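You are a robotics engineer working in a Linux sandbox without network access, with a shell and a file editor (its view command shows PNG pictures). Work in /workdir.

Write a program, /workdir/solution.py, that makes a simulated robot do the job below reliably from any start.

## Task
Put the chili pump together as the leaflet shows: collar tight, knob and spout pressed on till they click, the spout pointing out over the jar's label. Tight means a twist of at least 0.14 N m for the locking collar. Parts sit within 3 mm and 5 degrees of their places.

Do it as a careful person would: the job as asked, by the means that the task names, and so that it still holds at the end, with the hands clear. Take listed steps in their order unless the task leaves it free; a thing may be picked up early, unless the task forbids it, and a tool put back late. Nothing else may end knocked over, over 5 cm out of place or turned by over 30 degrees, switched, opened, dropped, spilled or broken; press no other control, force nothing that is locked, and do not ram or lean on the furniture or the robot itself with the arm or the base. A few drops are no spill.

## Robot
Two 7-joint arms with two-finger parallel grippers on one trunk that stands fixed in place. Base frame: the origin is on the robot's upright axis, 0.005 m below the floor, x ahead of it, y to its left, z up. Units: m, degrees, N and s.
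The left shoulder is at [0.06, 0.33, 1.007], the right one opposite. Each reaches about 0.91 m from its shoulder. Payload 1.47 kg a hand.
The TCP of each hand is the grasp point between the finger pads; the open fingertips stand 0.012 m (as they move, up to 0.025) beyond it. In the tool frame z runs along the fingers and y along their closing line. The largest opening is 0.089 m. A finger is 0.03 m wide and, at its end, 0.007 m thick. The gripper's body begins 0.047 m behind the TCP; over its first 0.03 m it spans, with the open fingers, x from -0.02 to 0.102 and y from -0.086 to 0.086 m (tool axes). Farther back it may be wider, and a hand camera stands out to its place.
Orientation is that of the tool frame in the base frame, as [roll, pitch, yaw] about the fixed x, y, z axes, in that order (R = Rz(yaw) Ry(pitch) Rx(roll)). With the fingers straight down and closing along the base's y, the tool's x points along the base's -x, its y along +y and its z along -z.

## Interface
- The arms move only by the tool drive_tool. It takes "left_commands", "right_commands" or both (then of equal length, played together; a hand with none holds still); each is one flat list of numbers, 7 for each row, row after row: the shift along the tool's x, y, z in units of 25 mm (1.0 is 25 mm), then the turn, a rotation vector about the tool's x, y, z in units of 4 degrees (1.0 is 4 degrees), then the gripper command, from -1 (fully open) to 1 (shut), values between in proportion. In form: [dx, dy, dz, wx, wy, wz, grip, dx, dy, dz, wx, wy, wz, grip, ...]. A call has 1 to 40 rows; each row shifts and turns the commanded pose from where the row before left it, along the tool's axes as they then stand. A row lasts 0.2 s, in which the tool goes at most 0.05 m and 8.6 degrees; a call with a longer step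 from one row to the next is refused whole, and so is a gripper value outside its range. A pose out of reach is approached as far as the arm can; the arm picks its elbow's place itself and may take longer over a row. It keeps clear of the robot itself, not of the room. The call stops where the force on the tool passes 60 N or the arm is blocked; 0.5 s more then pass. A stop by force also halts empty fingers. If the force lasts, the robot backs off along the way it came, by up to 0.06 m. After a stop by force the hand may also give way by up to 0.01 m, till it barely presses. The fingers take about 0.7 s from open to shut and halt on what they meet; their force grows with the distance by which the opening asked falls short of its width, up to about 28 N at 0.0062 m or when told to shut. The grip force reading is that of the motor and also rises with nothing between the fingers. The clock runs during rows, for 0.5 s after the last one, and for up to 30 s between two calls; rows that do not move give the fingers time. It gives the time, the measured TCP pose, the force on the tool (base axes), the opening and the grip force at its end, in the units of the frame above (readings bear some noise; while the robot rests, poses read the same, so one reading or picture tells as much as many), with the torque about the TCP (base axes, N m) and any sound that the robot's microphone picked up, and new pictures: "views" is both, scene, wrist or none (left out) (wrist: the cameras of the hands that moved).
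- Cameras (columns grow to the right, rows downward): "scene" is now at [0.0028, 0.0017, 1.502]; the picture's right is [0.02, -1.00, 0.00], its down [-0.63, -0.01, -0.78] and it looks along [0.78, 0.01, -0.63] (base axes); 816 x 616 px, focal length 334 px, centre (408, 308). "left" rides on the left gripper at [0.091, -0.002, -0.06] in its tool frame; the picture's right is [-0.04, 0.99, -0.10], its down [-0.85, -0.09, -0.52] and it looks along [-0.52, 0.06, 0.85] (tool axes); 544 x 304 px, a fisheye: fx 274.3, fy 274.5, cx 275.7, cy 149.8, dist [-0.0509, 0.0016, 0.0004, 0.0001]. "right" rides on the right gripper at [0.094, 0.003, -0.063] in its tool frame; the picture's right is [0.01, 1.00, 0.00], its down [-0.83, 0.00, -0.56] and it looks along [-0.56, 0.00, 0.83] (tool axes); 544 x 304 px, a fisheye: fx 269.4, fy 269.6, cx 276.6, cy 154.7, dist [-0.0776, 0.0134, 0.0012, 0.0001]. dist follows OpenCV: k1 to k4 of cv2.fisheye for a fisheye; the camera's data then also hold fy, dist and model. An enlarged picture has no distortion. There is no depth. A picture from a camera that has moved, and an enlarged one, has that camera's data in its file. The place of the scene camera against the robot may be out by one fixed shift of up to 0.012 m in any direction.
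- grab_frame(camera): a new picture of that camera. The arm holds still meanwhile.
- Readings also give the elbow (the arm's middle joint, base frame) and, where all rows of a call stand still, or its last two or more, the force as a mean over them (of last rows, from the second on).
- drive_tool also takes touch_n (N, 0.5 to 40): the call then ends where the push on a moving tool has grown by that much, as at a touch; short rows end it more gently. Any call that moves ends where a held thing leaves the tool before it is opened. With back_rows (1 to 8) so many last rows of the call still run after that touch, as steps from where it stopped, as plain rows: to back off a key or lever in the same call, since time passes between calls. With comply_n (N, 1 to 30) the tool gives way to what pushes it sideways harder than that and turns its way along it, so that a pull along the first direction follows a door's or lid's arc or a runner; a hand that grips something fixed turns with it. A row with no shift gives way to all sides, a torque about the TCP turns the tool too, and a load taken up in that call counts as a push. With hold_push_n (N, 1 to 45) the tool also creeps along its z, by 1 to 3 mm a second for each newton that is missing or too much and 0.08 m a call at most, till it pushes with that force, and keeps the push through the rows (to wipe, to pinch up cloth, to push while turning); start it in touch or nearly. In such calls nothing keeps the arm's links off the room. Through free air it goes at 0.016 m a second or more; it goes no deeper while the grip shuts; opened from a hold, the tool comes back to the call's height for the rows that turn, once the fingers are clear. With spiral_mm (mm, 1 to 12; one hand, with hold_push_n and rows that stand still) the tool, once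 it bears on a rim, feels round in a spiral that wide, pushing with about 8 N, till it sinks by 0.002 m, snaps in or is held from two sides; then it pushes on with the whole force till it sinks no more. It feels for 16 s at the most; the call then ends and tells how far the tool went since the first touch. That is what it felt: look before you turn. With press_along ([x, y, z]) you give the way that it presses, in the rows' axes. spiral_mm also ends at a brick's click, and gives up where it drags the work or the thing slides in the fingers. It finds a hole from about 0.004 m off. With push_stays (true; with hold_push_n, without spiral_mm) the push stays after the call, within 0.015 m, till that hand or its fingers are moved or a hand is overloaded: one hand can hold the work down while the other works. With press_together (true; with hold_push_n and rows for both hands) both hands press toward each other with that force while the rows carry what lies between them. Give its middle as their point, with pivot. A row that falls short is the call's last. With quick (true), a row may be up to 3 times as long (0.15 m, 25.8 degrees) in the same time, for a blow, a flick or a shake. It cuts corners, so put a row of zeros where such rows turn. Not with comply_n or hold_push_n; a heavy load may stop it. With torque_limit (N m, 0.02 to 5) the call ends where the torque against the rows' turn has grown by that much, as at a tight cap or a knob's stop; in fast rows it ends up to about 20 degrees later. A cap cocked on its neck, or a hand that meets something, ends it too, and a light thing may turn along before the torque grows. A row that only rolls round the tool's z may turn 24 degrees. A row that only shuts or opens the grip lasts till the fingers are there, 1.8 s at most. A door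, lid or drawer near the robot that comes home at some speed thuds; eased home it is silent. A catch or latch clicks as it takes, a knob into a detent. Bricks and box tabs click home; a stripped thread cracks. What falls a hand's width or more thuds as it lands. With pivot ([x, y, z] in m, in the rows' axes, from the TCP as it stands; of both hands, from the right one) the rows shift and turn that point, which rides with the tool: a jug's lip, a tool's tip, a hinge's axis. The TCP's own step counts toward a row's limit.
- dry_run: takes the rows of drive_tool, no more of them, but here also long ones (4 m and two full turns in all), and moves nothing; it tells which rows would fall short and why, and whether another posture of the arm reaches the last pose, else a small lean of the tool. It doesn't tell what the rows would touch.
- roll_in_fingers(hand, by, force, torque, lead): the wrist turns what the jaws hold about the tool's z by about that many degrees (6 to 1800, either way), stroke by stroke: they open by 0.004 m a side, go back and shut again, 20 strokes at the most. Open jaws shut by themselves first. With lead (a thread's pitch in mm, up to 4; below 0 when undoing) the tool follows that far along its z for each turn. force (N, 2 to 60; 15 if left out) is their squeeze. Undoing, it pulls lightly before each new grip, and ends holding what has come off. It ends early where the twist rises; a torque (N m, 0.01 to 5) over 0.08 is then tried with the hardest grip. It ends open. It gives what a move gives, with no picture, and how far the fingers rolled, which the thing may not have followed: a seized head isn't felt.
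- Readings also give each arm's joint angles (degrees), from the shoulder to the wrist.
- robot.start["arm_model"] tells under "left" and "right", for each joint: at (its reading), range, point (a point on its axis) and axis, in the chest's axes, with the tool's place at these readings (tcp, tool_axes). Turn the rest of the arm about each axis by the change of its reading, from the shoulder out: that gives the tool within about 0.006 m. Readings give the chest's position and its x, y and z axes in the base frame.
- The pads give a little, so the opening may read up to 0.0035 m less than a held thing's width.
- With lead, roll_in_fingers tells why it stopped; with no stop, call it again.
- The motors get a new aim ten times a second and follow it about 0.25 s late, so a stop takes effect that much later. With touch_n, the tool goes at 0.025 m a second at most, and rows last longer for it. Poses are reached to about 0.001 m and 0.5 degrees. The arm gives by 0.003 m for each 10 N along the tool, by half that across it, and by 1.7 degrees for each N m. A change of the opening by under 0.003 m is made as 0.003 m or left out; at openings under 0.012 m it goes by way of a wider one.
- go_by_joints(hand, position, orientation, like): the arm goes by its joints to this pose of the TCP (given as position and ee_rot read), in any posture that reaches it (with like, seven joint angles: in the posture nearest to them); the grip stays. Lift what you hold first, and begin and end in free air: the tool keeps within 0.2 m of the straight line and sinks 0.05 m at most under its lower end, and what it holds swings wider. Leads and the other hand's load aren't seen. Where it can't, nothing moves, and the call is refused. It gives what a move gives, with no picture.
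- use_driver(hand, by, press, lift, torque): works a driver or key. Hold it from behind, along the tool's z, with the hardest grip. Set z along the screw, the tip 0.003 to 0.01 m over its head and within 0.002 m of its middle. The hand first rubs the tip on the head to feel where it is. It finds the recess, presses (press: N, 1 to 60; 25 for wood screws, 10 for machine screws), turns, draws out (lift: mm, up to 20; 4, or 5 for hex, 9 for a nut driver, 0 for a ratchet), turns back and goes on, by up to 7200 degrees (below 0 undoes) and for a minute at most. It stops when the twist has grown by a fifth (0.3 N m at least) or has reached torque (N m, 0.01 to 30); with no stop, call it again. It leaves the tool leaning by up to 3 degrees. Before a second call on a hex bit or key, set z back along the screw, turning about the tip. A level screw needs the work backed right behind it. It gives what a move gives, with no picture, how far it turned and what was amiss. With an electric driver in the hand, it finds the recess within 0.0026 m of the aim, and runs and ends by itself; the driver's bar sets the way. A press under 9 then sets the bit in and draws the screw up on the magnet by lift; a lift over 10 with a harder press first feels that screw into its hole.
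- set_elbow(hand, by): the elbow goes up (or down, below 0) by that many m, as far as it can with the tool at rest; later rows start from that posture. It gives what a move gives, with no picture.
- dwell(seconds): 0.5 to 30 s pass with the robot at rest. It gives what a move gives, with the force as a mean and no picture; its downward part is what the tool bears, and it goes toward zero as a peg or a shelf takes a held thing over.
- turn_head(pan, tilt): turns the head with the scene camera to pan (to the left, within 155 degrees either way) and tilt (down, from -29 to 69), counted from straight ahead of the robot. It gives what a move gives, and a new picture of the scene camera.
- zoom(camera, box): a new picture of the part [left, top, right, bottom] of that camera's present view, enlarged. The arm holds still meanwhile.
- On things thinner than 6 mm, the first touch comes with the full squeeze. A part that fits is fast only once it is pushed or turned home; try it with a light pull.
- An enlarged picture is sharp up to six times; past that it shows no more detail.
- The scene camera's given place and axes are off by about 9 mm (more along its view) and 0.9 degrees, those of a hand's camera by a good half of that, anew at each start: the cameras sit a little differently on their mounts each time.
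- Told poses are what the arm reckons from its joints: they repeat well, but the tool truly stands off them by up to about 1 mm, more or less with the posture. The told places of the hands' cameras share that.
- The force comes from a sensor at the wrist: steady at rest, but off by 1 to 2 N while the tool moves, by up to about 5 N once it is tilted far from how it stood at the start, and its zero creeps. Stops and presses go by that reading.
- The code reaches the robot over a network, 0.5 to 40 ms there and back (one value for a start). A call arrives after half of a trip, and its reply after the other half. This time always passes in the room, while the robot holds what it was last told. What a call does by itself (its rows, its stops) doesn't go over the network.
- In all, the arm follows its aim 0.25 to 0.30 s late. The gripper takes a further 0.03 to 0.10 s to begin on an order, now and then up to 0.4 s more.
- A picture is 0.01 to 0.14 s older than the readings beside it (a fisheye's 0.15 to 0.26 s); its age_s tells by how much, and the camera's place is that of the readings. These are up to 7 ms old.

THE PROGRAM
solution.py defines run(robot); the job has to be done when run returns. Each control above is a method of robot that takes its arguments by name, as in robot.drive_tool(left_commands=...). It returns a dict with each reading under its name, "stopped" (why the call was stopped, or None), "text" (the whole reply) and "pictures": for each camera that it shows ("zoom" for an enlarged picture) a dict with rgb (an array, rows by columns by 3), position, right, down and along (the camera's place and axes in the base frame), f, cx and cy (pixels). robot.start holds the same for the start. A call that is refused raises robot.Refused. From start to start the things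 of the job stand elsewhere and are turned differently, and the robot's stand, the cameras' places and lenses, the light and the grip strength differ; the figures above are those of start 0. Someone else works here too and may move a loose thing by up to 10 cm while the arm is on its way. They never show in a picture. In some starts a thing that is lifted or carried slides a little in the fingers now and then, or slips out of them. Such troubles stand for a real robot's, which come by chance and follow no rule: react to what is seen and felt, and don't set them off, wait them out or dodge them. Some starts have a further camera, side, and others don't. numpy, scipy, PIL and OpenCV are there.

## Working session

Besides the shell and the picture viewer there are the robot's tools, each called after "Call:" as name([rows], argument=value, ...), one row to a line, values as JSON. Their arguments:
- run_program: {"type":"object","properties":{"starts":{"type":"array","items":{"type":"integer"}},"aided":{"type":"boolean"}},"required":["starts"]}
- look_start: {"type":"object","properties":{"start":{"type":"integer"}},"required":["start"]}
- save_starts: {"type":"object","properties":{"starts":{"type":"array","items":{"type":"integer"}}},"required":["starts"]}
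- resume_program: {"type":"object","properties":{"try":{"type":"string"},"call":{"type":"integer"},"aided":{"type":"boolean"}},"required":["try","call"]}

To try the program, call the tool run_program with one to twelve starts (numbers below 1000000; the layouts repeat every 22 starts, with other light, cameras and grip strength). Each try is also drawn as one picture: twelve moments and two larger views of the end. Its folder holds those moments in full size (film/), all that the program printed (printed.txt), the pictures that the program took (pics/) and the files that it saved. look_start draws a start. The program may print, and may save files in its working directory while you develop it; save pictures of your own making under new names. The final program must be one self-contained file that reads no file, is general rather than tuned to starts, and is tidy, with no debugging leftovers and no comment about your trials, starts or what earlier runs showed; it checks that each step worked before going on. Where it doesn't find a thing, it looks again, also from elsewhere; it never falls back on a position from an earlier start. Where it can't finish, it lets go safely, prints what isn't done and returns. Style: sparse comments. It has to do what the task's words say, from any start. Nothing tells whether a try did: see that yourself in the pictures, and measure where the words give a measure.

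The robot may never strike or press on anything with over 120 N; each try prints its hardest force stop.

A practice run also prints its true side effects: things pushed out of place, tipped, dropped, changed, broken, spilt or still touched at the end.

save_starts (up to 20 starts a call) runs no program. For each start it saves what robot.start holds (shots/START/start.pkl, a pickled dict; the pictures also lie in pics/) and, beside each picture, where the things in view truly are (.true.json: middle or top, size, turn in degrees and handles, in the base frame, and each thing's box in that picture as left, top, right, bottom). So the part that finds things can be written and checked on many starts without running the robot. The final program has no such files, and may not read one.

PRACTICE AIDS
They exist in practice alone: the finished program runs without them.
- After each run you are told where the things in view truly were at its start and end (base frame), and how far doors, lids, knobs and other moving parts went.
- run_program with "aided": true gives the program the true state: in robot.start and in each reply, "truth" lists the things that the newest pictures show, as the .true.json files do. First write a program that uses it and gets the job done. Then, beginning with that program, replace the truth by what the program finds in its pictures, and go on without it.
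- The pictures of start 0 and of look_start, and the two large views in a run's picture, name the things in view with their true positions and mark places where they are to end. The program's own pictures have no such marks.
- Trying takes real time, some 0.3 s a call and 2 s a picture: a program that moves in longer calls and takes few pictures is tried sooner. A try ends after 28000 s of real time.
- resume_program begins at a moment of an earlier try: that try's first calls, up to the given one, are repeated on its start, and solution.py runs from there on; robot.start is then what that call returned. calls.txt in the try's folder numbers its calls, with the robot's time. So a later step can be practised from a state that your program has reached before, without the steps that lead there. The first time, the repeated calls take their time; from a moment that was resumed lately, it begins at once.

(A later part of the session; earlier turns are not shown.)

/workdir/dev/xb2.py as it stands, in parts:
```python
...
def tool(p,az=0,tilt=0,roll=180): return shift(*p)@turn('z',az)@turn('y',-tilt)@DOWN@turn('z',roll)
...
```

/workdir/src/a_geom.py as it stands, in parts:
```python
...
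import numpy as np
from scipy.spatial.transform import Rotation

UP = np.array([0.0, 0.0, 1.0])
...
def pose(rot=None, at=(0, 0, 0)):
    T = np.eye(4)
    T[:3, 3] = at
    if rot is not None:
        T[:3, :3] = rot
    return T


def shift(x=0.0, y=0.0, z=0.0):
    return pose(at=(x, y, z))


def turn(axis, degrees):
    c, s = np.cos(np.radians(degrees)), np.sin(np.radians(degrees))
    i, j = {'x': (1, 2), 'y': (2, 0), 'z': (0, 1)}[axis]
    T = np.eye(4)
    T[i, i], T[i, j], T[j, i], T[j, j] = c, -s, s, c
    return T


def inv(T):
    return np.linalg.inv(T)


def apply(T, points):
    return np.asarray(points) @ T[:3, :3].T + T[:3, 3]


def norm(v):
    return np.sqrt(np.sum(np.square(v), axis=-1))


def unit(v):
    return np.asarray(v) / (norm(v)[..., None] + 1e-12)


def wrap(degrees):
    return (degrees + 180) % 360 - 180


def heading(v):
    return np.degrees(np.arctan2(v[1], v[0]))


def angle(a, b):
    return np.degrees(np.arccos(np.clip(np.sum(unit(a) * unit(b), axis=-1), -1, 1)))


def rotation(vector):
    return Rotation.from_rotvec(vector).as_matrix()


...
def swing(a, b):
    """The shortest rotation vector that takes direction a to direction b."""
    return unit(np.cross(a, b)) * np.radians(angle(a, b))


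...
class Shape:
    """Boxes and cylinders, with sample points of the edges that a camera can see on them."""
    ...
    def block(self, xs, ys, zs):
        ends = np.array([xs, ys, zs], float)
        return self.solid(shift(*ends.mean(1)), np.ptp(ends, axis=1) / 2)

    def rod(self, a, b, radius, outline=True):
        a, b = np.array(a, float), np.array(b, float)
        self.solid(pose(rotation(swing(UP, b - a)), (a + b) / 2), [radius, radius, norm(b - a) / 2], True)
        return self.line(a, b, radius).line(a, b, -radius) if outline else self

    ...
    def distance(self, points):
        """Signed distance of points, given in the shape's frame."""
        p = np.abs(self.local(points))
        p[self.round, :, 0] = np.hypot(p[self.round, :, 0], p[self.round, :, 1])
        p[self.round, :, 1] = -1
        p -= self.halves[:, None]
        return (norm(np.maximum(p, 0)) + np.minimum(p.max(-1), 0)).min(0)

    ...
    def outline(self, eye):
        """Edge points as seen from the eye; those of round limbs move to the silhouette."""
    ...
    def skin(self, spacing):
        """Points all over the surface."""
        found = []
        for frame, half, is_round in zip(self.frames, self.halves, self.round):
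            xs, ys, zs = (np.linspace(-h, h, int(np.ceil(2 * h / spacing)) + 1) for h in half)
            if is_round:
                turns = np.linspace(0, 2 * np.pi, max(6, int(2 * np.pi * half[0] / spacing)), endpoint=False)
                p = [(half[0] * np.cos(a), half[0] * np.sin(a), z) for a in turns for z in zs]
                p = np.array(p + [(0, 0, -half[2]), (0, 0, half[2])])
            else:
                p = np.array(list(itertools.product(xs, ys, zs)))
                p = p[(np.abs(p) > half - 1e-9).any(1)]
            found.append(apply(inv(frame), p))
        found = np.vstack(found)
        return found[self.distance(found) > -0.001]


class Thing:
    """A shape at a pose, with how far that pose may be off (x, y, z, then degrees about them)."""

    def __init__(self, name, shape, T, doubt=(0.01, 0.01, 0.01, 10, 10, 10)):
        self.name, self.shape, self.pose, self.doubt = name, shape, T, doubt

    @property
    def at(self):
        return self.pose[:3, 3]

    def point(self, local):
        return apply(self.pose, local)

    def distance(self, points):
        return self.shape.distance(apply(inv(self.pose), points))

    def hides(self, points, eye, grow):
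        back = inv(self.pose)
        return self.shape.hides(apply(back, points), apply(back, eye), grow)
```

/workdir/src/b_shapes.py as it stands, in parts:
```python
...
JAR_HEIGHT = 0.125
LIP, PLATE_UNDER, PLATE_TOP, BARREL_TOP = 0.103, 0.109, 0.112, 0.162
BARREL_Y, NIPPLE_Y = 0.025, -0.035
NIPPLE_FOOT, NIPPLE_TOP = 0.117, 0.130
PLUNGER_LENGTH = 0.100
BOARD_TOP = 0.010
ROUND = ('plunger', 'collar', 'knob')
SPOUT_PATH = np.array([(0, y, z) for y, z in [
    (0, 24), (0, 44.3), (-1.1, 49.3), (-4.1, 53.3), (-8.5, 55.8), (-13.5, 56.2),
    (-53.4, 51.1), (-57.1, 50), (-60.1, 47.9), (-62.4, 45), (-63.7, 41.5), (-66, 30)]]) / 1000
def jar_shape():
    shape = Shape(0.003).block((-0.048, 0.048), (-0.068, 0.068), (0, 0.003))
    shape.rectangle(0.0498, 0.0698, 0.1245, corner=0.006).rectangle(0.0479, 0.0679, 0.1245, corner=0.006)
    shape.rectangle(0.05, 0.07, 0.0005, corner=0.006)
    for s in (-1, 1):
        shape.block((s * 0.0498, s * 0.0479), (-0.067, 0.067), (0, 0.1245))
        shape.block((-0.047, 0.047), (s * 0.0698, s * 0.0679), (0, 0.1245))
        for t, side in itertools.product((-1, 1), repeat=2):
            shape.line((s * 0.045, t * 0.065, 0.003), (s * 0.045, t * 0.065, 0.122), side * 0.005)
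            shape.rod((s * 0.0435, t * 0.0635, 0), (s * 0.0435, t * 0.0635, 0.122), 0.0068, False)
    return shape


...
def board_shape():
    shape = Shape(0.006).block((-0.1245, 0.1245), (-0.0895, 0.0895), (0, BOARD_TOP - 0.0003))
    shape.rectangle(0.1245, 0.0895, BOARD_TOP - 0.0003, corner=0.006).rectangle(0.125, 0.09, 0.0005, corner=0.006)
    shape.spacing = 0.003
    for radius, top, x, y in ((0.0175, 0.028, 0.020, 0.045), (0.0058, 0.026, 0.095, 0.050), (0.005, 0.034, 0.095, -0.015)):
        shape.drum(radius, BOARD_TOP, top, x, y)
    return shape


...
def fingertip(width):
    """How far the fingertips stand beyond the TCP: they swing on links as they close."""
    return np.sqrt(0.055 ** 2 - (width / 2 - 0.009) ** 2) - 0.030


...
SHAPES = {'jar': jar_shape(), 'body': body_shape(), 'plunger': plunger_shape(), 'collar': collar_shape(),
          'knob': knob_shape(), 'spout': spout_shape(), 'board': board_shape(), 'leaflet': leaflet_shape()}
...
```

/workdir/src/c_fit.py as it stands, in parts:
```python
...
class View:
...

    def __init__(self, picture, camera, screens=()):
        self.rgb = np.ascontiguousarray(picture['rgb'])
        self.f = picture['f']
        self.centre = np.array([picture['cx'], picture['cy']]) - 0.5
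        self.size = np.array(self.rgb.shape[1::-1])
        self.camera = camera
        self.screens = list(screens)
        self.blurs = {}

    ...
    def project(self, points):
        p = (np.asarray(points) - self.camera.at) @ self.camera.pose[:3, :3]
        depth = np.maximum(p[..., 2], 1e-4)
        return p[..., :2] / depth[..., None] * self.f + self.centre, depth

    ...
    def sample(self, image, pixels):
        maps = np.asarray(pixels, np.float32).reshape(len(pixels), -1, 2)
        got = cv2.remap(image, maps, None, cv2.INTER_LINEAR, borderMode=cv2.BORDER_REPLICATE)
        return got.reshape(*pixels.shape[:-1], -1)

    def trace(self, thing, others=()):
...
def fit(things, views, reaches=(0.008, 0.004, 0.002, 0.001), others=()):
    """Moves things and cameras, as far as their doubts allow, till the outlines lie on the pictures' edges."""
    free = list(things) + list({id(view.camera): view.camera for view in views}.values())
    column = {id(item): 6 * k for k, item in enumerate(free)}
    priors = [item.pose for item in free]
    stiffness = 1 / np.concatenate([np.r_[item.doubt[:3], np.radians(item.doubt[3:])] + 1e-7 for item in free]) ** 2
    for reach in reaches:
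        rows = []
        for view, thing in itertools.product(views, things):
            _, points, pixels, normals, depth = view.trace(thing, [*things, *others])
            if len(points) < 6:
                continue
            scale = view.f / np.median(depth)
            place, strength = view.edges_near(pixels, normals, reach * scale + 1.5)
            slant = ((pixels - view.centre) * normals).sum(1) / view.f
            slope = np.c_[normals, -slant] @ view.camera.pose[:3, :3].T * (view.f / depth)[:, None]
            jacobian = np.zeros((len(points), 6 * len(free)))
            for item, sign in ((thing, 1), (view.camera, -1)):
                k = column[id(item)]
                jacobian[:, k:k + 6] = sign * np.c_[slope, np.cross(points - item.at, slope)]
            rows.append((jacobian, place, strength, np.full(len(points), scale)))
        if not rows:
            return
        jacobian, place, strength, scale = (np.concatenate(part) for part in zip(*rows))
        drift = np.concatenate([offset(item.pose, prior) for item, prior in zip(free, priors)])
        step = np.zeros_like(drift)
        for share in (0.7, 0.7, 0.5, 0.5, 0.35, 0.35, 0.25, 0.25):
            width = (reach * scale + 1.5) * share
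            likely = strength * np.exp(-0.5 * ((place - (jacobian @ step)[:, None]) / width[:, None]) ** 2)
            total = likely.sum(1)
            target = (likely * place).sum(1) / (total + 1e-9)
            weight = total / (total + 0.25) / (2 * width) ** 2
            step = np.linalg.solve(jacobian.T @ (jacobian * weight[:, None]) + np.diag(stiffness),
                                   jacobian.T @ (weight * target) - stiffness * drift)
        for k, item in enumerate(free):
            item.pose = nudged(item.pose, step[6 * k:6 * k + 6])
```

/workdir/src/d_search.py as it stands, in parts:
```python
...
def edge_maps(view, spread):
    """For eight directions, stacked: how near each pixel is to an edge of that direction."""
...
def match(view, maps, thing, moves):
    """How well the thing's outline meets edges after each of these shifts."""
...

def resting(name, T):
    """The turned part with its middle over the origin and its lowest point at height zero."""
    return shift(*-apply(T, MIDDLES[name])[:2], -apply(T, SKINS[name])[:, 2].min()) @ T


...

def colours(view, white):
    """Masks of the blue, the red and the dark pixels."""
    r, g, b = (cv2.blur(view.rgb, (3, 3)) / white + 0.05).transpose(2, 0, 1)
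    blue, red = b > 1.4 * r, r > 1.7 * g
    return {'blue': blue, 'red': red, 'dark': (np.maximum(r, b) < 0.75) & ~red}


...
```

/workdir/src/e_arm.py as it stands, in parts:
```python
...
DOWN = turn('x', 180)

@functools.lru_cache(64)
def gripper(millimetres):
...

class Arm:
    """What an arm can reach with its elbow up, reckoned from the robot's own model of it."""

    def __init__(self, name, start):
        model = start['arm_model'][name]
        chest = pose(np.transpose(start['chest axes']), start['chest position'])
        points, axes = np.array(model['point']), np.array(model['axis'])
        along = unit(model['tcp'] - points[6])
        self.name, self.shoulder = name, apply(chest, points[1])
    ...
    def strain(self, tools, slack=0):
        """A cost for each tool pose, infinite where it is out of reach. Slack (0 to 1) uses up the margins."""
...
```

View /workdir/view/a.png

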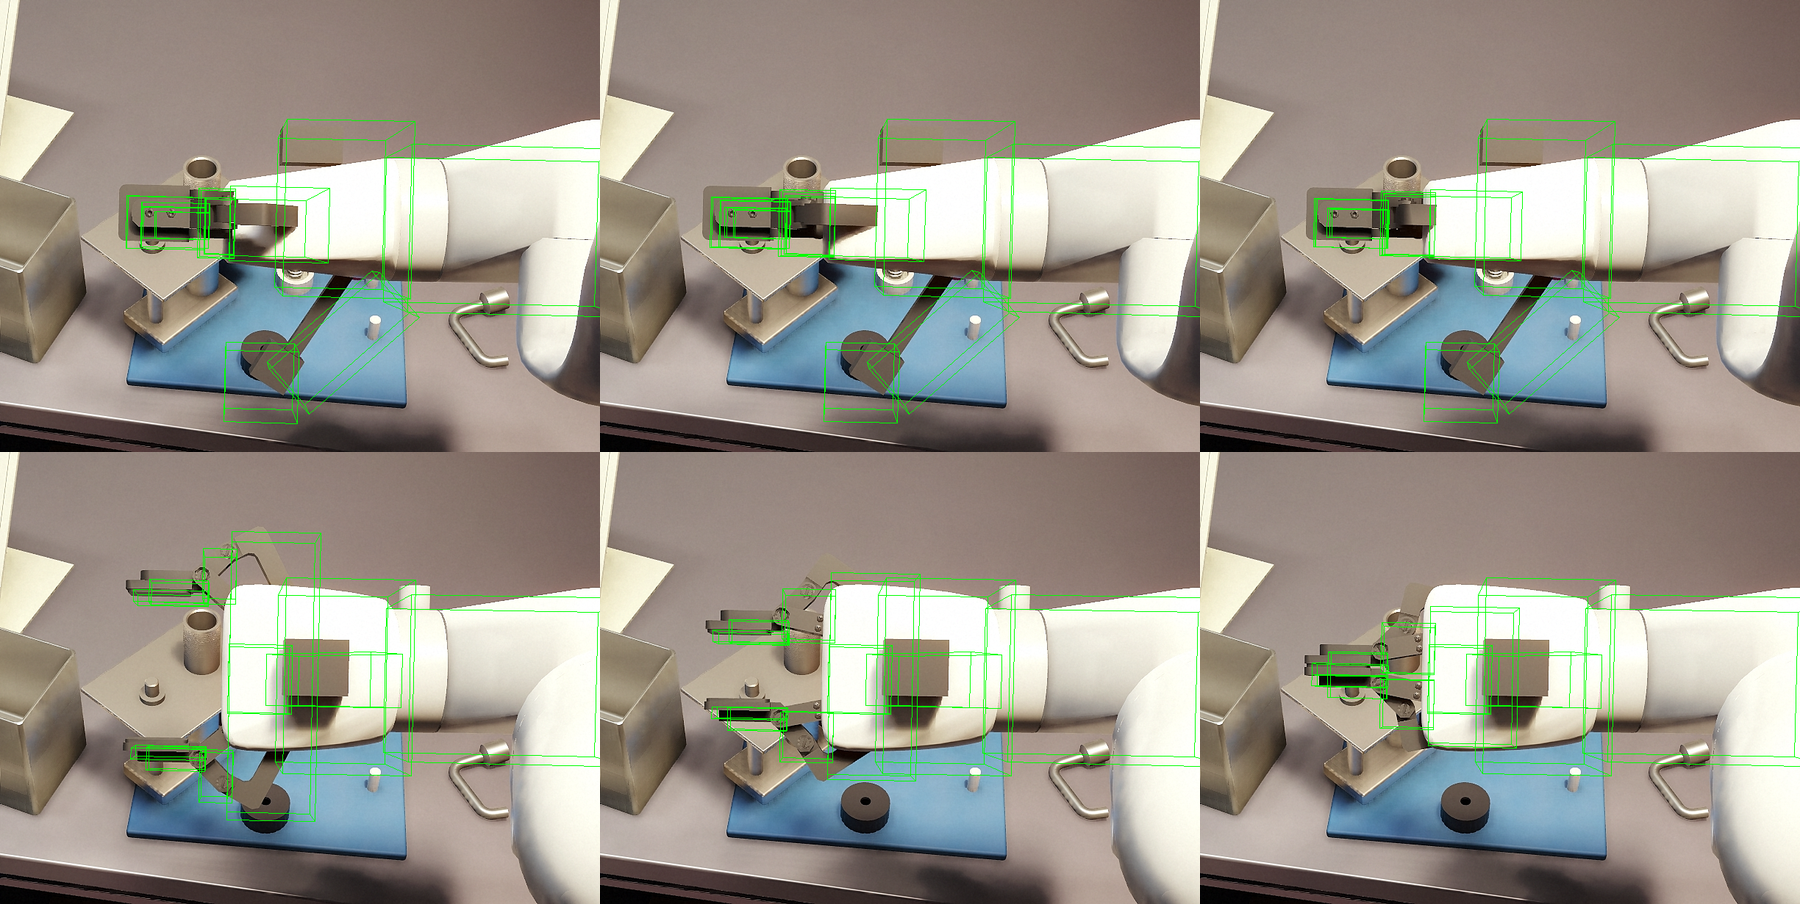

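```bash
cd /workdir && python - <<'E'
s=open('src/a_geom.py').read()
s=s.replace('''def inv(T):
    return np.linalg.inv(T)


def apply(T, points):
    return np.asarray(points) @ T[:3, :3].T + T[:3, 3]
''','''def spins(degrees):
    return np.array([turn('z', a) for a in degrees])


def inv(T):
    return np.linalg.inv(T)


def apply(T, points):
    """The points as placed by one pose, or by each of many."""
    return np.asarray(points) @ np.swapaxes(T[..., :3, :3], -1, -2) + (T[:3, 3] if T.ndim == 2 else T[..., None, :3, 3])
''')
s=s.replace('''        self.name, self.shape, self.pose, self.doubt = name, shape, T, doubt
''','''        self.name, self.shape, self.pose, self.doubt = name, shape, T, doubt
        self.doubt_axes = np.eye(3)
''')
s=s.replace('''    def point(self, local):
        return apply(self.pose, local)
''','''    @property
    def middle(self):
        return self.point(self.shape.middle)

    def point(self, local):
        return apply(self.pose, local)

    def stiffness(self):
        axes = np.kron(np.eye(2), self.doubt_axes) / (np.r_[self.doubt[:3], np.radians(self.doubt[3:])] + 1e-6)
        return axes @ axes.T
''')
s=s.replace('''        return found[self.distance(found) > -0.001]
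''','''        return found[self.distance(found) > -0.001]

    @functools.cached_property
    def middle(self):
        return (self.skin(0.02).min(0) + self.skin(0.02).max(0)) / 2

    @functools.cached_property
    def radius(self):
        return norm(self.skin(0.02) - self.middle).max()

    @functools.cached_property
    def points(self):
        return self.skin(0.003 + self.radius / 8)
''')
open('src/a_geom.py','w').write(s)

s=open('src/b_shapes.py').read()
s=s[:s.index('SKINS =')]
s=s.replace('''        for t, side in itertools.product((-1, 1), repeat=2):
            shape.line((s * 0.045, t * 0.065, 0.003), (s * 0.045, t * 0.065, 0.122), side * 0.005)
            shape.rod((s * 0.0435, t * 0.0635, 0), (s * 0.0435, t * 0.0635, 0.122), 0.0068, False)
''','''        for t in (-1, 1):
            shape.rod((s * 0.045, t * 0.065, 0.003), (s * 0.045, t * 0.065, 0.122), 0.005)
''')
open('src/b_shapes.py','w').write(s)

s=open('src/c_fit.py').read()
s=s.replace('''    def __init__(self, picture, camera, screens=()):''','''    def __init__(self, picture, camera):''')
s=s.replace('''        self.screens = list(screens)
''','''        self.screens = []  # the robot's own parts that may be in the way
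        self.marks = []  # things whose place is known for sure
''')
s=s.replace('''    stiffness = 1 / np.concatenate([np.r_[item.doubt[:3], np.radians(item.doubt[3:])] + 1e-7 for item in free]) ** 2
''','''    stiffness = block_diag(*[item.stiffness() for item in free])
''')
s=s.replace('''        for view, thing in itertools.product(views, things):''','''        for view, thing in [(view, thing) for view in views for thing in [*things, *view.marks]]:''')
s=s.replace('''                k = column[id(item)]
                jacobian[:, k:k + 6] = sign * np.c_[slope, np.cross(points - item.at, slope)]
''','''                if id(item) in column:
                    k = column[id(item)]
                    jacobian[:, k:k + 6] = sign * np.c_[slope, np.cross(points - item.at, slope)]
''')
s=s.replace("np.diag(stiffness)","stiffness").replace("stiffness * drift","stiffness @ drift")
open('src/c_fit.py','w').write(s)

s=open('src/e_arm.py').read()
a=s.index('@functools.lru_cache'); b=s.index('class Arm')
s=s[:a]+'''class Gripper:
    """The gripper at one opening. Its housing is to keep more distance from things than its fingers."""

    def __init__(self, width):
        self.shape, half, tip = Shape(1), width / 2, fingertip(width)
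        for s in (-1, 1):
            self.shape.block((-0.015, 0.015), (s * half, s * (half + 0.007)), (tip - 0.045, tip))
            self.shape.block((-0.009, 0.009), (s * half, s * (half + 0.014)), (tip - 0.045, tip - 0.009))
        fingers = self.shape.skin(0.0076)
        for s in (-1, 1):
            self.shape.block((-0.017, 0.017), (s * (half + 0.004), s * (half + 0.028)), (-0.05, tip - 0.042))
        self.shape.block((-0.012, 0.012), (-half - 0.042, half + 0.042), (-0.085, -0.045))
        self.shape.block((-0.024, 0.024), (-0.055, 0.055), (-0.08, -0.047))
        self.shape.block((-0.06, 0.038), (-0.052, 0.052), (-0.15, -0.078))
        self.shape.block((0.078, 0.114), (-0.022, 0.022), (-0.088, -0.048))
        self.shape.rod((0.095, 0, -0.085), (0.04, 0, -0.135), 0.015, False).rod((0, 0, -0.15), (0, 0, -0.29), 0.046, False)
        housing = self.shape.skin(0.022)
        self.points = np.vstack([fingers, housing[housing[:, 2] < tip - 0.0455]])
        self.corners = self.shape.skin(0.15)


@functools.lru_cache(None)
def gripper(millimetres):
    return Gripper(millimetres / 1000)


'''+s[b:]
open('src/e_arm.py','w').write(s)

s=open('src/d_search.py').read()
a=s.index('def resting'); b=s.index('def colours')
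s=s[:a]+'''def best_shift(pairs, span, step):
    """The one shift that best lays each thing's outline on the edges in its view."""
    moves = np.array(list(itertools.product(np.arange(-span, span + step / 2, step), repeat=3)))
    total = 0
    for view, thing in pairs:
        spread = np.clip(1.5 * step * view.f / norm(thing.at - view.camera.at), 2, 20)
        total += match(view, edge_maps(view, spread), thing, moves)
    return moves[np.argmax(total)]


def resting(shape, T):
    """The turned shape with its middle over the origin and its lowest point at height zero."""
    return shift(*-apply(T, shape.middle)[:2], -apply(T, shape.points)[:, 2].min()) @ T


def search_step(shape):
    return 0.002 + 0.035 * shape.radius


def search(view, name, tilts, spots, count=8):
    """The likeliest poses of a thing that rests at one of the spots, tilted in one of these ways."""
    if not len(spots):
        return []
    shape, step = SHAPES[name], search_step(SHAPES[name])
    scale = view.f / np.median(view.project(spots)[1])
    maps = edge_maps(view, np.clip(1.1 * step * scale, 2, 14))
    busy = cv2.blur(maps.reshape(8, -1, view.size[0]).max(0), (int(1.5 * shape.radius * scale) + 1,) * 2)
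    spots = spots[view.sample(busy, view.project(spots + 0.4 * shape.radius * UP)[0])[:, 0] > 0.15]
    groups = np.unique(np.floor(spots[:, :2] * scale / view.f / 0.2), axis=0, return_inverse=True)[1].ravel()
    found = []
    for tilt in tilts:
        is_round = name in ROUND and abs(tilt[2, 2]) > 0.99
        turns = 1 if is_round else 2 * round(0.55 * np.pi * shape.radius / step)
        for yaw in np.linspace(0, 360, turns, endpoint=False)[:turns // 2 if name == 'jar' else None]:
            stance = resting(shape, turn('z', yaw) @ tilt)
            for near in (spots[groups == group] for group in np.unique(groups)):
                scores = match(view, maps, Thing(name, shape, shift(*near.mean(0)) @ stance), near - near.mean(0))
                for _ in range(4 if is_round else 1):
                    best = scores.argmax()
                    found.append((scores[best], shift(*near[best]) @ stance))
                    scores = scores * (norm(near - near[best]) > 0.012)
    kept = []
    for score, T in sorted(found, key=lambda item: -item[0])[:40 * count]:
        if len(kept) < count and score > 0.1 and all(gap(name, T, other) > 3 * step for other in kept):
            kept.append(T)
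    return kept


def gap(name, A, B):
    """How far the ends of a thing lie apart in two poses."""
    ends = np.array([(0, 0, 1), (0, 0, -1)] + ([] if name in ROUND else [(0, 1, 0), (0, -1, 0)]))
    ends = SHAPES[name].middle * (UP if name in ROUND else 1) + 0.8 * SHAPES[name].radius * ends
    return norm(apply(A, ends) - apply(B, ends)).max()


'''+s[b:]
open('src/d_search.py','w').write(s)
s=open('src/c_fit.py').read()
s=s.replace('''        maps = np.asarray(pixels, np.float32).reshape(len(pixels), -1, 2)
        got = cv2.remap(image, maps, None, cv2.INTER_LINEAR, borderMode=cv2.BORDER_REPLICATE)
        return got.reshape(*pixels.shape[:-1], -1)
''','''        count = pixels.size // 2
        maps = np.resize(pixels.astype(np.float32), (count // 256 + 1, 256, 2))
        got = cv2.remap(image, maps, None, cv2.INTER_LINEAR, borderMode=cv2.BORDER_REPLICATE)
        return got.reshape(-1, *image.shape[2:])[:count].reshape(pixels.shape[:-1] + image.shape[2:])
''')
open('src/c_fit.py','w').write(s)
s=open('src/d_search.py').read().replace("UP)[0])[:, 0] > 0.15]","UP)[0]) > 0.15]"); open('src/d_search.py','w').write(s)
E
sed -i 's/^from scipy.spatial.transform import Rotation/from scipy.linalg import block_diag\nfrom scipy.spatial import ConvexHull\nfrom scipy.spatial.transform import Rotation/' src/a_geom.py
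cat > src/f_world.py <<'E'


# ---------------------------------------------------------------- what is where

class Trouble(Exception):
    pass


def make(name, T):
    return Thing(name, SHAPES[name], T)


def inside(outline, points):
    """How far points lie inside a convex outline, seen from above."""
    return -(points[..., :2] @ outline[:, :2].T + outline[:, 2]).max(-1)


class World:
    def __init__(self):
        self.things = {}
        self.fitted = []  # the parts that sit in their places
        self.level = self.table = self.room = None

    def besides(self, *names):
        return [thing for thing in self.things.values() if thing.name not in names]

    def seat(self, name):
        return self.things['jar' if name == 'body' else 'body'].pose @ SEATS[name]

    def reseat(self):
        for name in self.fitted[1:]:
            self.things[name] = make(name, self.seat(name))

    def misfit(self, name):
        """How the part stands against its place: sideways, too high, tilted, turned."""
        T = inv(self.seat(name)) @ self.things[name].pose
        probe = UP * (PLATE_UNDER if name == 'body' else 0.005)
        away = apply(T, probe) - probe
        return norm(away[:2]), away[2], angle(T[:3, 2], UP), 0 if name in ROUND else heading(T[:3, 0])

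    def clearance(self, points, things):
        flat = points.reshape(-1, 3)
        free = np.full(len(flat), 0.05)
        if self.room is not None:
            free = np.minimum.reduce([free, flat[:, 2] - self.level, inside(self.room, flat) + 0.03])
        for thing in things:
            near = norm(flat - thing.middle) < thing.shape.radius + 0.05
            free[near] = np.minimum(free[near], thing.distance(flat[near]))
        return free.reshape(points.shape[:-1])

    def hand_clearance(self, tools, points, things):
        margin = np.clip((-points[:, 2] - 0.02) / 6, 0, 0.015)
        return (self.clearance(apply(tools, points), things) - margin).min(-1)

    def ground(self, centre, radius, step):
        """A grid of spots on the table and on the board."""
        ticks = np.arange(-radius, radius, step)
        spots = np.stack(np.meshgrid(centre[0] + ticks, centre[1] + ticks, [self.level]), -1).reshape(-1, 3)
        spots = spots[inside(self.table, spots) > -0.02]
        spots[:, 2] += BOARD_TOP * (self.past_board(spots) < 0)
        return spots

    def past_board(self, spots):
        return (np.abs(apply(inv(self.things['board'].pose), spots)[:, :2]) - BOARD_HALF).max(1)

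    def free_spots(self, name):
        """Flat spots with room for a part, and how much room is to spare at each."""
        footprint = {'body': 0.06, 'spout': 0.052}.get(name, 0.024)
        spots = self.ground(self.things['board'].at, 0.5, 0.015)
        room = np.minimum(inside(self.table, spots) - 0.03, 3 * (np.abs(self.past_board(spots)) - footprint) + footprint)
        for thing, height in itertools.product(self.besides(name, 'board'), (0.01, 0.11)):
            room = np.minimum(room, thing.distance(spots + height * UP) - 0.035 * (name == 'body'))
        for radius, _, x, y in BOARD_PEGS:
            room = np.minimum(room, norm(spots - self.things['board'].point((x, y, BOARD_TOP))) - radius)
        room -= footprint
        return spots[room > 0.015], room[room > 0.015]
E
python - <<'E'
s=open('/workdir/src/b_shapes.py').read()
s=s.replace("BOARD_TOP = 0.010\n","BOARD_HALF, BOARD_TOP = (0.125, 0.09), 0.010\nBOARD_PEGS = ((0.0175, 0.028, 0.020, 0.045), (0.0058, 0.026, 0.095, 0.050), (0.005, 0.034, 0.095, -0.015))\n")
s=s.replace("in ((0.0175, 0.028, 0.020, 0.045), (0.0058, 0.026, 0.095, 0.050), (0.005, 0.034, 0.095, -0.015)):","in BOARD_PEGS:")
s=s.replace("PLUNGER_LENGTH = 0.100\n","")
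s=s.replace("ROUND = ('plunger', 'collar', 'knob')\n","""ORDER = ('body', 'plunger', 'collar', 'knob', 'spout')
ROUND = ('plunger', 'collar', 'knob')
# The body's place is given against the jar, the others' against the body.
SEATS = {'body': shift(z=JAR_HEIGHT - PLATE_UNDER), 'plunger': shift(0, BARREL_Y, PLATE_TOP),
         'collar': shift(0, BARREL_Y, 0.149), 'knob': shift(0, BARREL_Y, 0.200), 'spout': shift(0, NIPPLE_Y, NIPPLE_FOOT)}
# How far above its place a part begins to enter.
ENTRY = {'body': PLATE_UNDER, 'plunger': 0.050, 'collar': 0.063, 'knob': 0.012, 'spout': 0.013}
""")
open('/workdir/src/b_shapes.py','w').write(s)
E
cat > src/g_plan.py <<'E'


# ---------------------------------------------------------------- choosing grasps and ways

SPARE = 0.012  # the fingers open this much wider than a part
STANDOFF, LIFT = 0.06, 0.035


class Grasps:
    """Tool poses in a part's frame, with the width that each grips and a cost."""

    def __init__(self, rows):
        self.poses, self.widths, self.costs = (np.array(column) for column in zip(*rows))


def pinches(handle, width, half_length, depths, azimuths, extra=lambda azimuth: 0):
    """The ways to pinch a cylinder that lies along the handle's z."""
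    line = np.outer(np.linspace(-half_length, half_length, 15), UP)
    for tilt, aside, depth in itertools.product(range(-140, 141, 10), (-0.008, 0, 0.008), depths):
        pad = turn('y', tilt) @ DOWN @ shift(aside, 0, -depth)
        x, _, z = apply(inv(pad), line).T
        covered = np.mean((np.abs(x) < 0.0135) & (z < -0.001) & (z > -0.04))
        cost = 3 * (1 - covered) ** 2 + 15 * abs(aside) + 0.3 * (1 - depth / max(depths))
        for azimuth in azimuths:
            yield handle @ turn('z', azimuth) @ pad @ shift(z=-fingertip(width)), width, cost + extra(azimuth)


def opened(width):
    return gripper(round((width + SPARE) * 1000))


@functools.lru_cache(None)
def grasps_of(name):
    shallow = (0.003, 0.0055, 0.008)
    if name == 'body':  # it swings in the fingers unless they close along its long side
        rows = pinches(shift(0, BARREL_Y, 0.143), 0.032, 0.019, (0.012, 0.02), range(0, 360, 15),
                       lambda azimuth: 7 * abs(np.sin(np.radians(azimuth))))
    elif name == 'spout':
        tube = pose(rotation(swing(UP, SPOUT_PATH[6] - SPOUT_PATH[5])), SPOUT_PATH[5:7].mean(0))
        rows = [*pinches(shift(z=0.012), 0.022, 0.008, shallow, range(0, 360, 15)),
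                *pinches(tube, 0.010, 0.012, (0.003,), (0, 180), lambda azimuth: 3)]
    else:
        height, width, half_length, depths = {'plunger': (0.088, 0.008, 0.012, (0.004, 0.008, 0.014)),
                                              'collar': (0.011, 0.044, 0.008, shallow),
                                              'knob': (0.011, 0.036, 0.007, shallow)}[name]
        rows = pinches(shift(z=height), width, half_length, depths, [0])
    return Grasps([row for row in rows if SHAPES[name].distance(apply(row[0], opened(row[1]).points)).min() > 0.003])


def twins(name, T):
    """The poses that look the same as this one."""
    if name not in ROUND:
        return T[None]
    start = heading(T[2]) if abs(T[2, 2]) < 0.9 else 0
    return T @ spins(start + np.arange(0, 360, 15))


class Planner:
    def __init__(self, world):
        self.world = world

    def costs(self, arm, name, poses, grasps, rise):
        """Tool poses and their costs, for each pose of a part and each grasp, with room to rise from there."""
        tools = poses[:, None] @ grasps.poses
        cost = np.where(tools[..., 2, 2] < -0.25, grasps.costs, np.inf)
        for move, slack, weight in ((lambda T: T, 0, 0.6), (lambda T: shift(z=rise) @ T, 0.2, 0.4), (backed, 0.6, 0.01)):
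            left = np.isfinite(cost)
            cost[left] += weight * arm.strain(move(tools[left]), slack)
        things = self.world.besides(name)
        for width in np.unique(grasps.widths):
            reach = shift(z=fingertip(width) - fingertip(width + SPARE))
            left = np.isfinite(cost) & (grasps.widths == width)
            free = self.world.hand_clearance(tools[left] @ reach, opened(width).corners, things)
            cost[left] += np.where(free > 0.001, np.maximum(1 - free / 0.004, 0) ** 2, np.inf)
        return tools, cost

    def best(self, name, tools, cost, widths):
        """The index and the cost of the cheapest tool pose that passes a close check."""
        things, found, least = self.world.besides(name), None, np.inf
        for flat in np.argsort(cost, axis=None)[:400]:
            index = np.unravel_index(flat, cost.shape)
            if cost[index] >= least:
                break
            way = tools[index] @ np.array([shift(z=-back) for back in (0, 0.012, 0.03, STANDOFF)])
            free = self.world.hand_clearance(way, opened(widths[index[-1]]).points, things)
            total = cost[index] + 1.5 * max(1 - free[1:].min() / 0.01, 0) ** 2 + 2 * max(1 - free[0] / 0.0025, 0)
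            if free.min() > 0.001 and total < least:
                found, least = index, total
        return found, least

    def homes(self, name):
        """The poses in which a part may be set on the pump, with a cost. The spout can be turned afterwards."""
        if name != 'spout':
            poses = twins(name, self.world.seat(name))
            return poses, np.zeros(len(poses))
        yaws = np.arange(-105, 106, 15)
        return self.world.seat(name) @ spins(yaws), 0.8 * (yaws != 0) + np.abs(yaws) / 90

    def rise(self, name):
        sideways, high, tilt, _ = self.world.misfit(name)
        entered = sideways < 0.02 and tilt < 15 and high < ENTRY[name] - 0.004
        return min(high + 0.005, 0.02) if entered else ENTRY[name] + 0.016

    def to_pump(self, arm, name, grasps):
        poses, extra = self.homes(name)
        tools, cost = self.costs(arm, name, poses, grasps, self.rise(name))
        return tools, cost + extra[:, None]

    def stopovers(self, arms, name):
        """Poses on the table from which some hand can take the part to the pump, with what that costs."""
        spots, room = self.world.free_spots(name)
        shape, grasps, part = SHAPES[name], grasps_of(name), self.world.things[name]
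        distances = np.array([norm((spots - arm.shoulder)[:, :2]) for arm in arms])
        crowding = 3 * np.maximum(0.045 - room, 0) + np.maximum(0.12 - inside(self.world.table, spots), 0)
        wishes = (distances.max(0), distances.max(0) + 2 * crowding, (distances.max(0) + 2 * distances[0]) / 3,
                  (distances.max(0) + 2 * distances[1]) / 3, norm(spots - part.at) / 2)
        chosen = {np.argmin(wish + crowding) for wish in wishes if len(spots)}
        stances = [np.eye(4)] if name in ROUND else []
        if name not in ROUND or part.pose[2, 2] < 0.5:
            tilts = {'body': [np.eye(4)], 'spout': ON_ITS_SIDE}.get(name, [turn('y', 90)])
            stances += [spin @ tilt for tilt in tilts for spin in spins(range(0, 360, 20))]
        poses = [shift(*spots[k]) @ resting(shape, stance) for k in chosen for stance in stances]
        onward = np.full(len(poses), np.inf)
        for arm in arms:
            rest = self.to_pump(arm, name, grasps)[1].min(0)
            for k, T in enumerate(poses):
                onward[k] = min(onward[k], self.costs(arm, name, twins(name, T), cheapest(grasps, rest), LIFT)[1].min())
        rolling = [name in ROUND and T[2, 2] < 0.5 for T in poses]
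        return [(twin, cost + 1.5 + 3 * rolls) for T, cost, rolls in zip(poses, onward, rolling)
                for twin in twins(name, T) if np.isfinite(cost)]

    def destinations(self, arms, name, holds):
        """For each arm's grasps: tool poses to take the part to, their costs, and how many of them are on the pump."""
        found = {}
        for arm, grasps in holds.items():
            tools, cost = self.to_pump(arm, name, grasps)
            found[arm] = tools, cost, len(tools)
        if min(cost.min() for _, cost, _ in found.values()) > 3.5 + 3 * (name == 'spout'):
            stops = self.stopovers(arms, name)
            for arm, grasps in holds.items() if stops else ():
                poses, onward = (np.array(column) for column in zip(*stops))
                tools, cost = self.costs(arm, name, poses, grasps, LIFT)
                direct_tools, direct_cost, count = found[arm]
                found[arm] = np.vstack([direct_tools, tools]), np.vstack([direct_cost, cost + onward[:, None]]), count
        return found

    def pick(self, arms, name):
        """The arm, tool pose and width with which to take a part so that it can be brought on its way."""
        part, grasps, picks, holds = self.world.things[name], grasps_of(name), {}, {}
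        for arm in arms:
            cost = self.costs(arm, name, twins(name, part.pose), grasps, LIFT)[1].min(0)
            if name == 'body':
                cost += 0.3 * arm.strain(righted(part) @ grasps.poses)
            holds[arm] = cheapest(grasps, cost, 600)
            tools, cost = self.costs(arm, name, twins(name, part.pose), holds[arm], LIFT)
            picks[arm] = tools, cost - np.nan_to_num(cost.min(0), posinf=0)
        choices = []
        for arm, (_, onward, _) in self.destinations(arms, name, holds).items():
            tools, cost = picks[arm]
            index, total = self.best(name, tools, cost + onward.min(0), holds[arm].widths)
            if index:
                choices.append((total, arm, tools[index], holds[arm].widths[index[1]]))
        if not choices:
            raise Trouble(f'no hand can take the {name} to the pump')
        return min(choices, key=lambda choice: choice[0])[1:]

    def place(self, arms, arm, name, grasp, width):
        """The tool pose at which to set the held part down, and whether that is on the pump."""
        tools, cost, count = self.destinations(arms, name, {arm: Grasps([(grasp, width, 0)])})[arm]
        index, _ = self.best(name, tools, cost, [width])
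        if not index:
            raise Trouble(f'there is no place for the {name} as it is held')
        return tools[index], index[0] < count

    def way(self, arm, start, goal, points, things, upright):
        """Tool poses from start to goal that keep the points, which ride with the tool, clear of things."""
        a, b = coordinates(start, upright), coordinates(goal, upright)
        b[6] = a[6] + wrap(b[6] - a[6])
        ends = self.world.hand_clearance(np.array([start, goal]), points, things)
        routes = []
        for lap, lift, pull, lean in itertools.product((0, -360 * np.sign(b[6] - a[6])),
                                                       (0, 0.04, 0.08, 0.13, 0.2, 0.28), (0, 0.06, 0.13, 0.22), (1, 0)):
            keys = np.array([a, a, b, b])
            keys[2:, 6] += lap
            keys[1:3, :2] -= pull * unit(keys[1:3, :2] - arm.shoulder[:2]) * (norm(keys[1:3, None, :2] - arm.shoulder[:2]) > 0.4)
            keys[1:3, 2] = np.maximum(keys[1:3, 2], keys[:, 2].min() + lift)
            keys[1:3, 3:6] *= lean
            routes.append((norm(np.diff(keys[:, :3], axis=0)).sum() + 2 * pull + abs(lap) / 1000 + 0.2 * (1 - lean), keys))
        for _, keys in sorted(routes, key=lambda route: route[0]):
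            tools = traced(keys, upright)
            if np.isfinite(arm.strain(tools[3:], 1)).all():
                some = tools[::3]
                near_ends = [end + 0.15 * norm(some[:, :3, 3] - T[:3, 3]) for end, T in zip(ends, (start, goal))]
                wanted = np.minimum(np.minimum(*near_ends), 0.025) - 0.003
                if all((self.world.hand_clearance(some[k::4], points, things) > wanted[k::4]).all() for k in range(4)):
                    return tools
        raise Trouble('there is no clear way')


def cheapest(grasps, cost, count=150):
    kept = np.argsort(cost)[:max(1, min(count, np.isfinite(cost).sum()))]
    return Grasps(zip(grasps.poses[kept], grasps.widths[kept], cost[kept]))


def backed(tools, distance=STANDOFF):
    return tools @ shift(z=-distance)


def righted(part):
    """The part's pose once it is stood upright about its lowest point and lifted."""
    points = part.point(part.shape.points)
    low = points[points[:, 2] < points[:, 2].min() + 0.004].mean(0)
    T = shift(*low) @ pose(rotation(swing(part.pose[:3, 2], UP))) @ shift(*-low) @ part.pose
    return shift(z=LIFT + points[:, 2].min() - apply(T, part.shape.points)[:, 2].min()) @ T


def coordinates(tool, upright):
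    """Place, lean and spin of a tool pose; upright is the tool's turn when there is neither lean nor spin."""
    R = tool[:3, :3] @ upright[:3, :3].T
    lean = swing(UP, R[:, 2])
    return np.r_[tool[:3, 3], lean, heading(rotation(-lean) @ R[:, 0])]


def traced(keys, upright):
    """Tool poses along the key coordinates, about 5 mm or 1.5 degrees apart."""
    rows = [keys[0]]
    for a, b in zip(keys, keys[1:]):
        change = b - a
        steps = max(norm(change[:3]) / 0.005, (np.degrees(norm(change[3:6])) + abs(change[6])) / 1.5)
        rows += list(np.linspace(a, b, int(np.ceil(steps)) + 1)[1:])
    return np.array([pose(rotation(row[3:6]) @ (turn('z', row[6]) @ upright)[:3, :3], row[:3]) for row in rows])
E
sed -i "s/^ROUND = .*/&\nON_ITS_SIDE = [turn('y', 99), turn('y', -99)]  # how the spout lies/" src/b_shapes.py
python - <<'E'
import pickle
d=pickle.load(open('/workdir/shots/3/start.pkl','rb')); print(d['text'][-900:]); print({k:v for k,v in d['pictures']['left'].items() if k!='rgb'})
E
grep -h "commanded" -r runs/*/printed.txt | head -2 | cut -c1-600
```

```text
time_s: 0.0
left_position: [0.3855, 0.0684, 1.0904]
left_ee_rot: [180.0, 0.0, -180.0]
left_force: [0.0, 0.0, 0.0]
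left_torque: [0.0, 0.0, 0.0]
left_gripper_width: 0.0888
left_finger_force: 0.1
left_joint angles: [36.6, -11.7, 1.9, 109.1, 0.4, 82.6, -141.6]
left_elbow: [0.053, 0.333, 1.305]
right_position: [0.3553, -0.2967, 1.0974]
right_ee_rot: [180.0, 0.0, -180.0]
right_force: [0.0, 0.0, 0.0]
right_torque: [0.0, 0.0, 0.0]
right_gripper_width: 0.0888
right_finger_force: 0.0
right_joint angles: [61.0, -45.9, -33.4, 125.1, -23.4, 95.2, -145.9]
right_elbow: [-0.0022, -0.5018, 1.2418]
chest position: [0.0001, -0.0001, 1.0069]
chest axes: [[1.0, -0.0004, 0.0], [0.0004, 1.0, 0.0], [0.0, 0.0, 1.0]]
head pan, tilt: [-15.6, 48.5]
{'position': array([0.2928, 0.0724, 1.1507]), 'right': array([0.0736, 0.9953, 0.0634]), 'down': array([ 0.8146, -0.0966,  0.5719]), 'along': array([ 0.5753,  0.0095, -0.8178]), 'f': 288.5, 'cx': 280.4, 'cy': 148.2, 'fy': 288.7, 'dist': array([-0.0928, -0.0085,  0.0031,  0.0001]), 'model': 'fisheye', 'age_s': 0.209}
move t 18.4 right [0.5932, 0.0135, 0.9156] [179.7, 0.1, 52.4] F [0.0, 0.0, -5.8] M [0.0, 0.01, 0.02] w 0.0309 27.9 ["stopped in row 8 (right hand): the force on the tool changed by as much as was asked; the commanded pose now lies on the row's line, as far along as the tool got"]
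move t 34.2 right [0.5944, 0.0074, 1.0208] [-179.6, -0.1, 20.4] F [-0.2, 0.1, -0.3] M [-0.01, -0.03, 0.0] w 0.0081 27.4 ["stopped in row 4 (right hand): the force on the tool changed by as much as was asked; the commanded pose now lies on the row's line, as far along as the tool got"]
```

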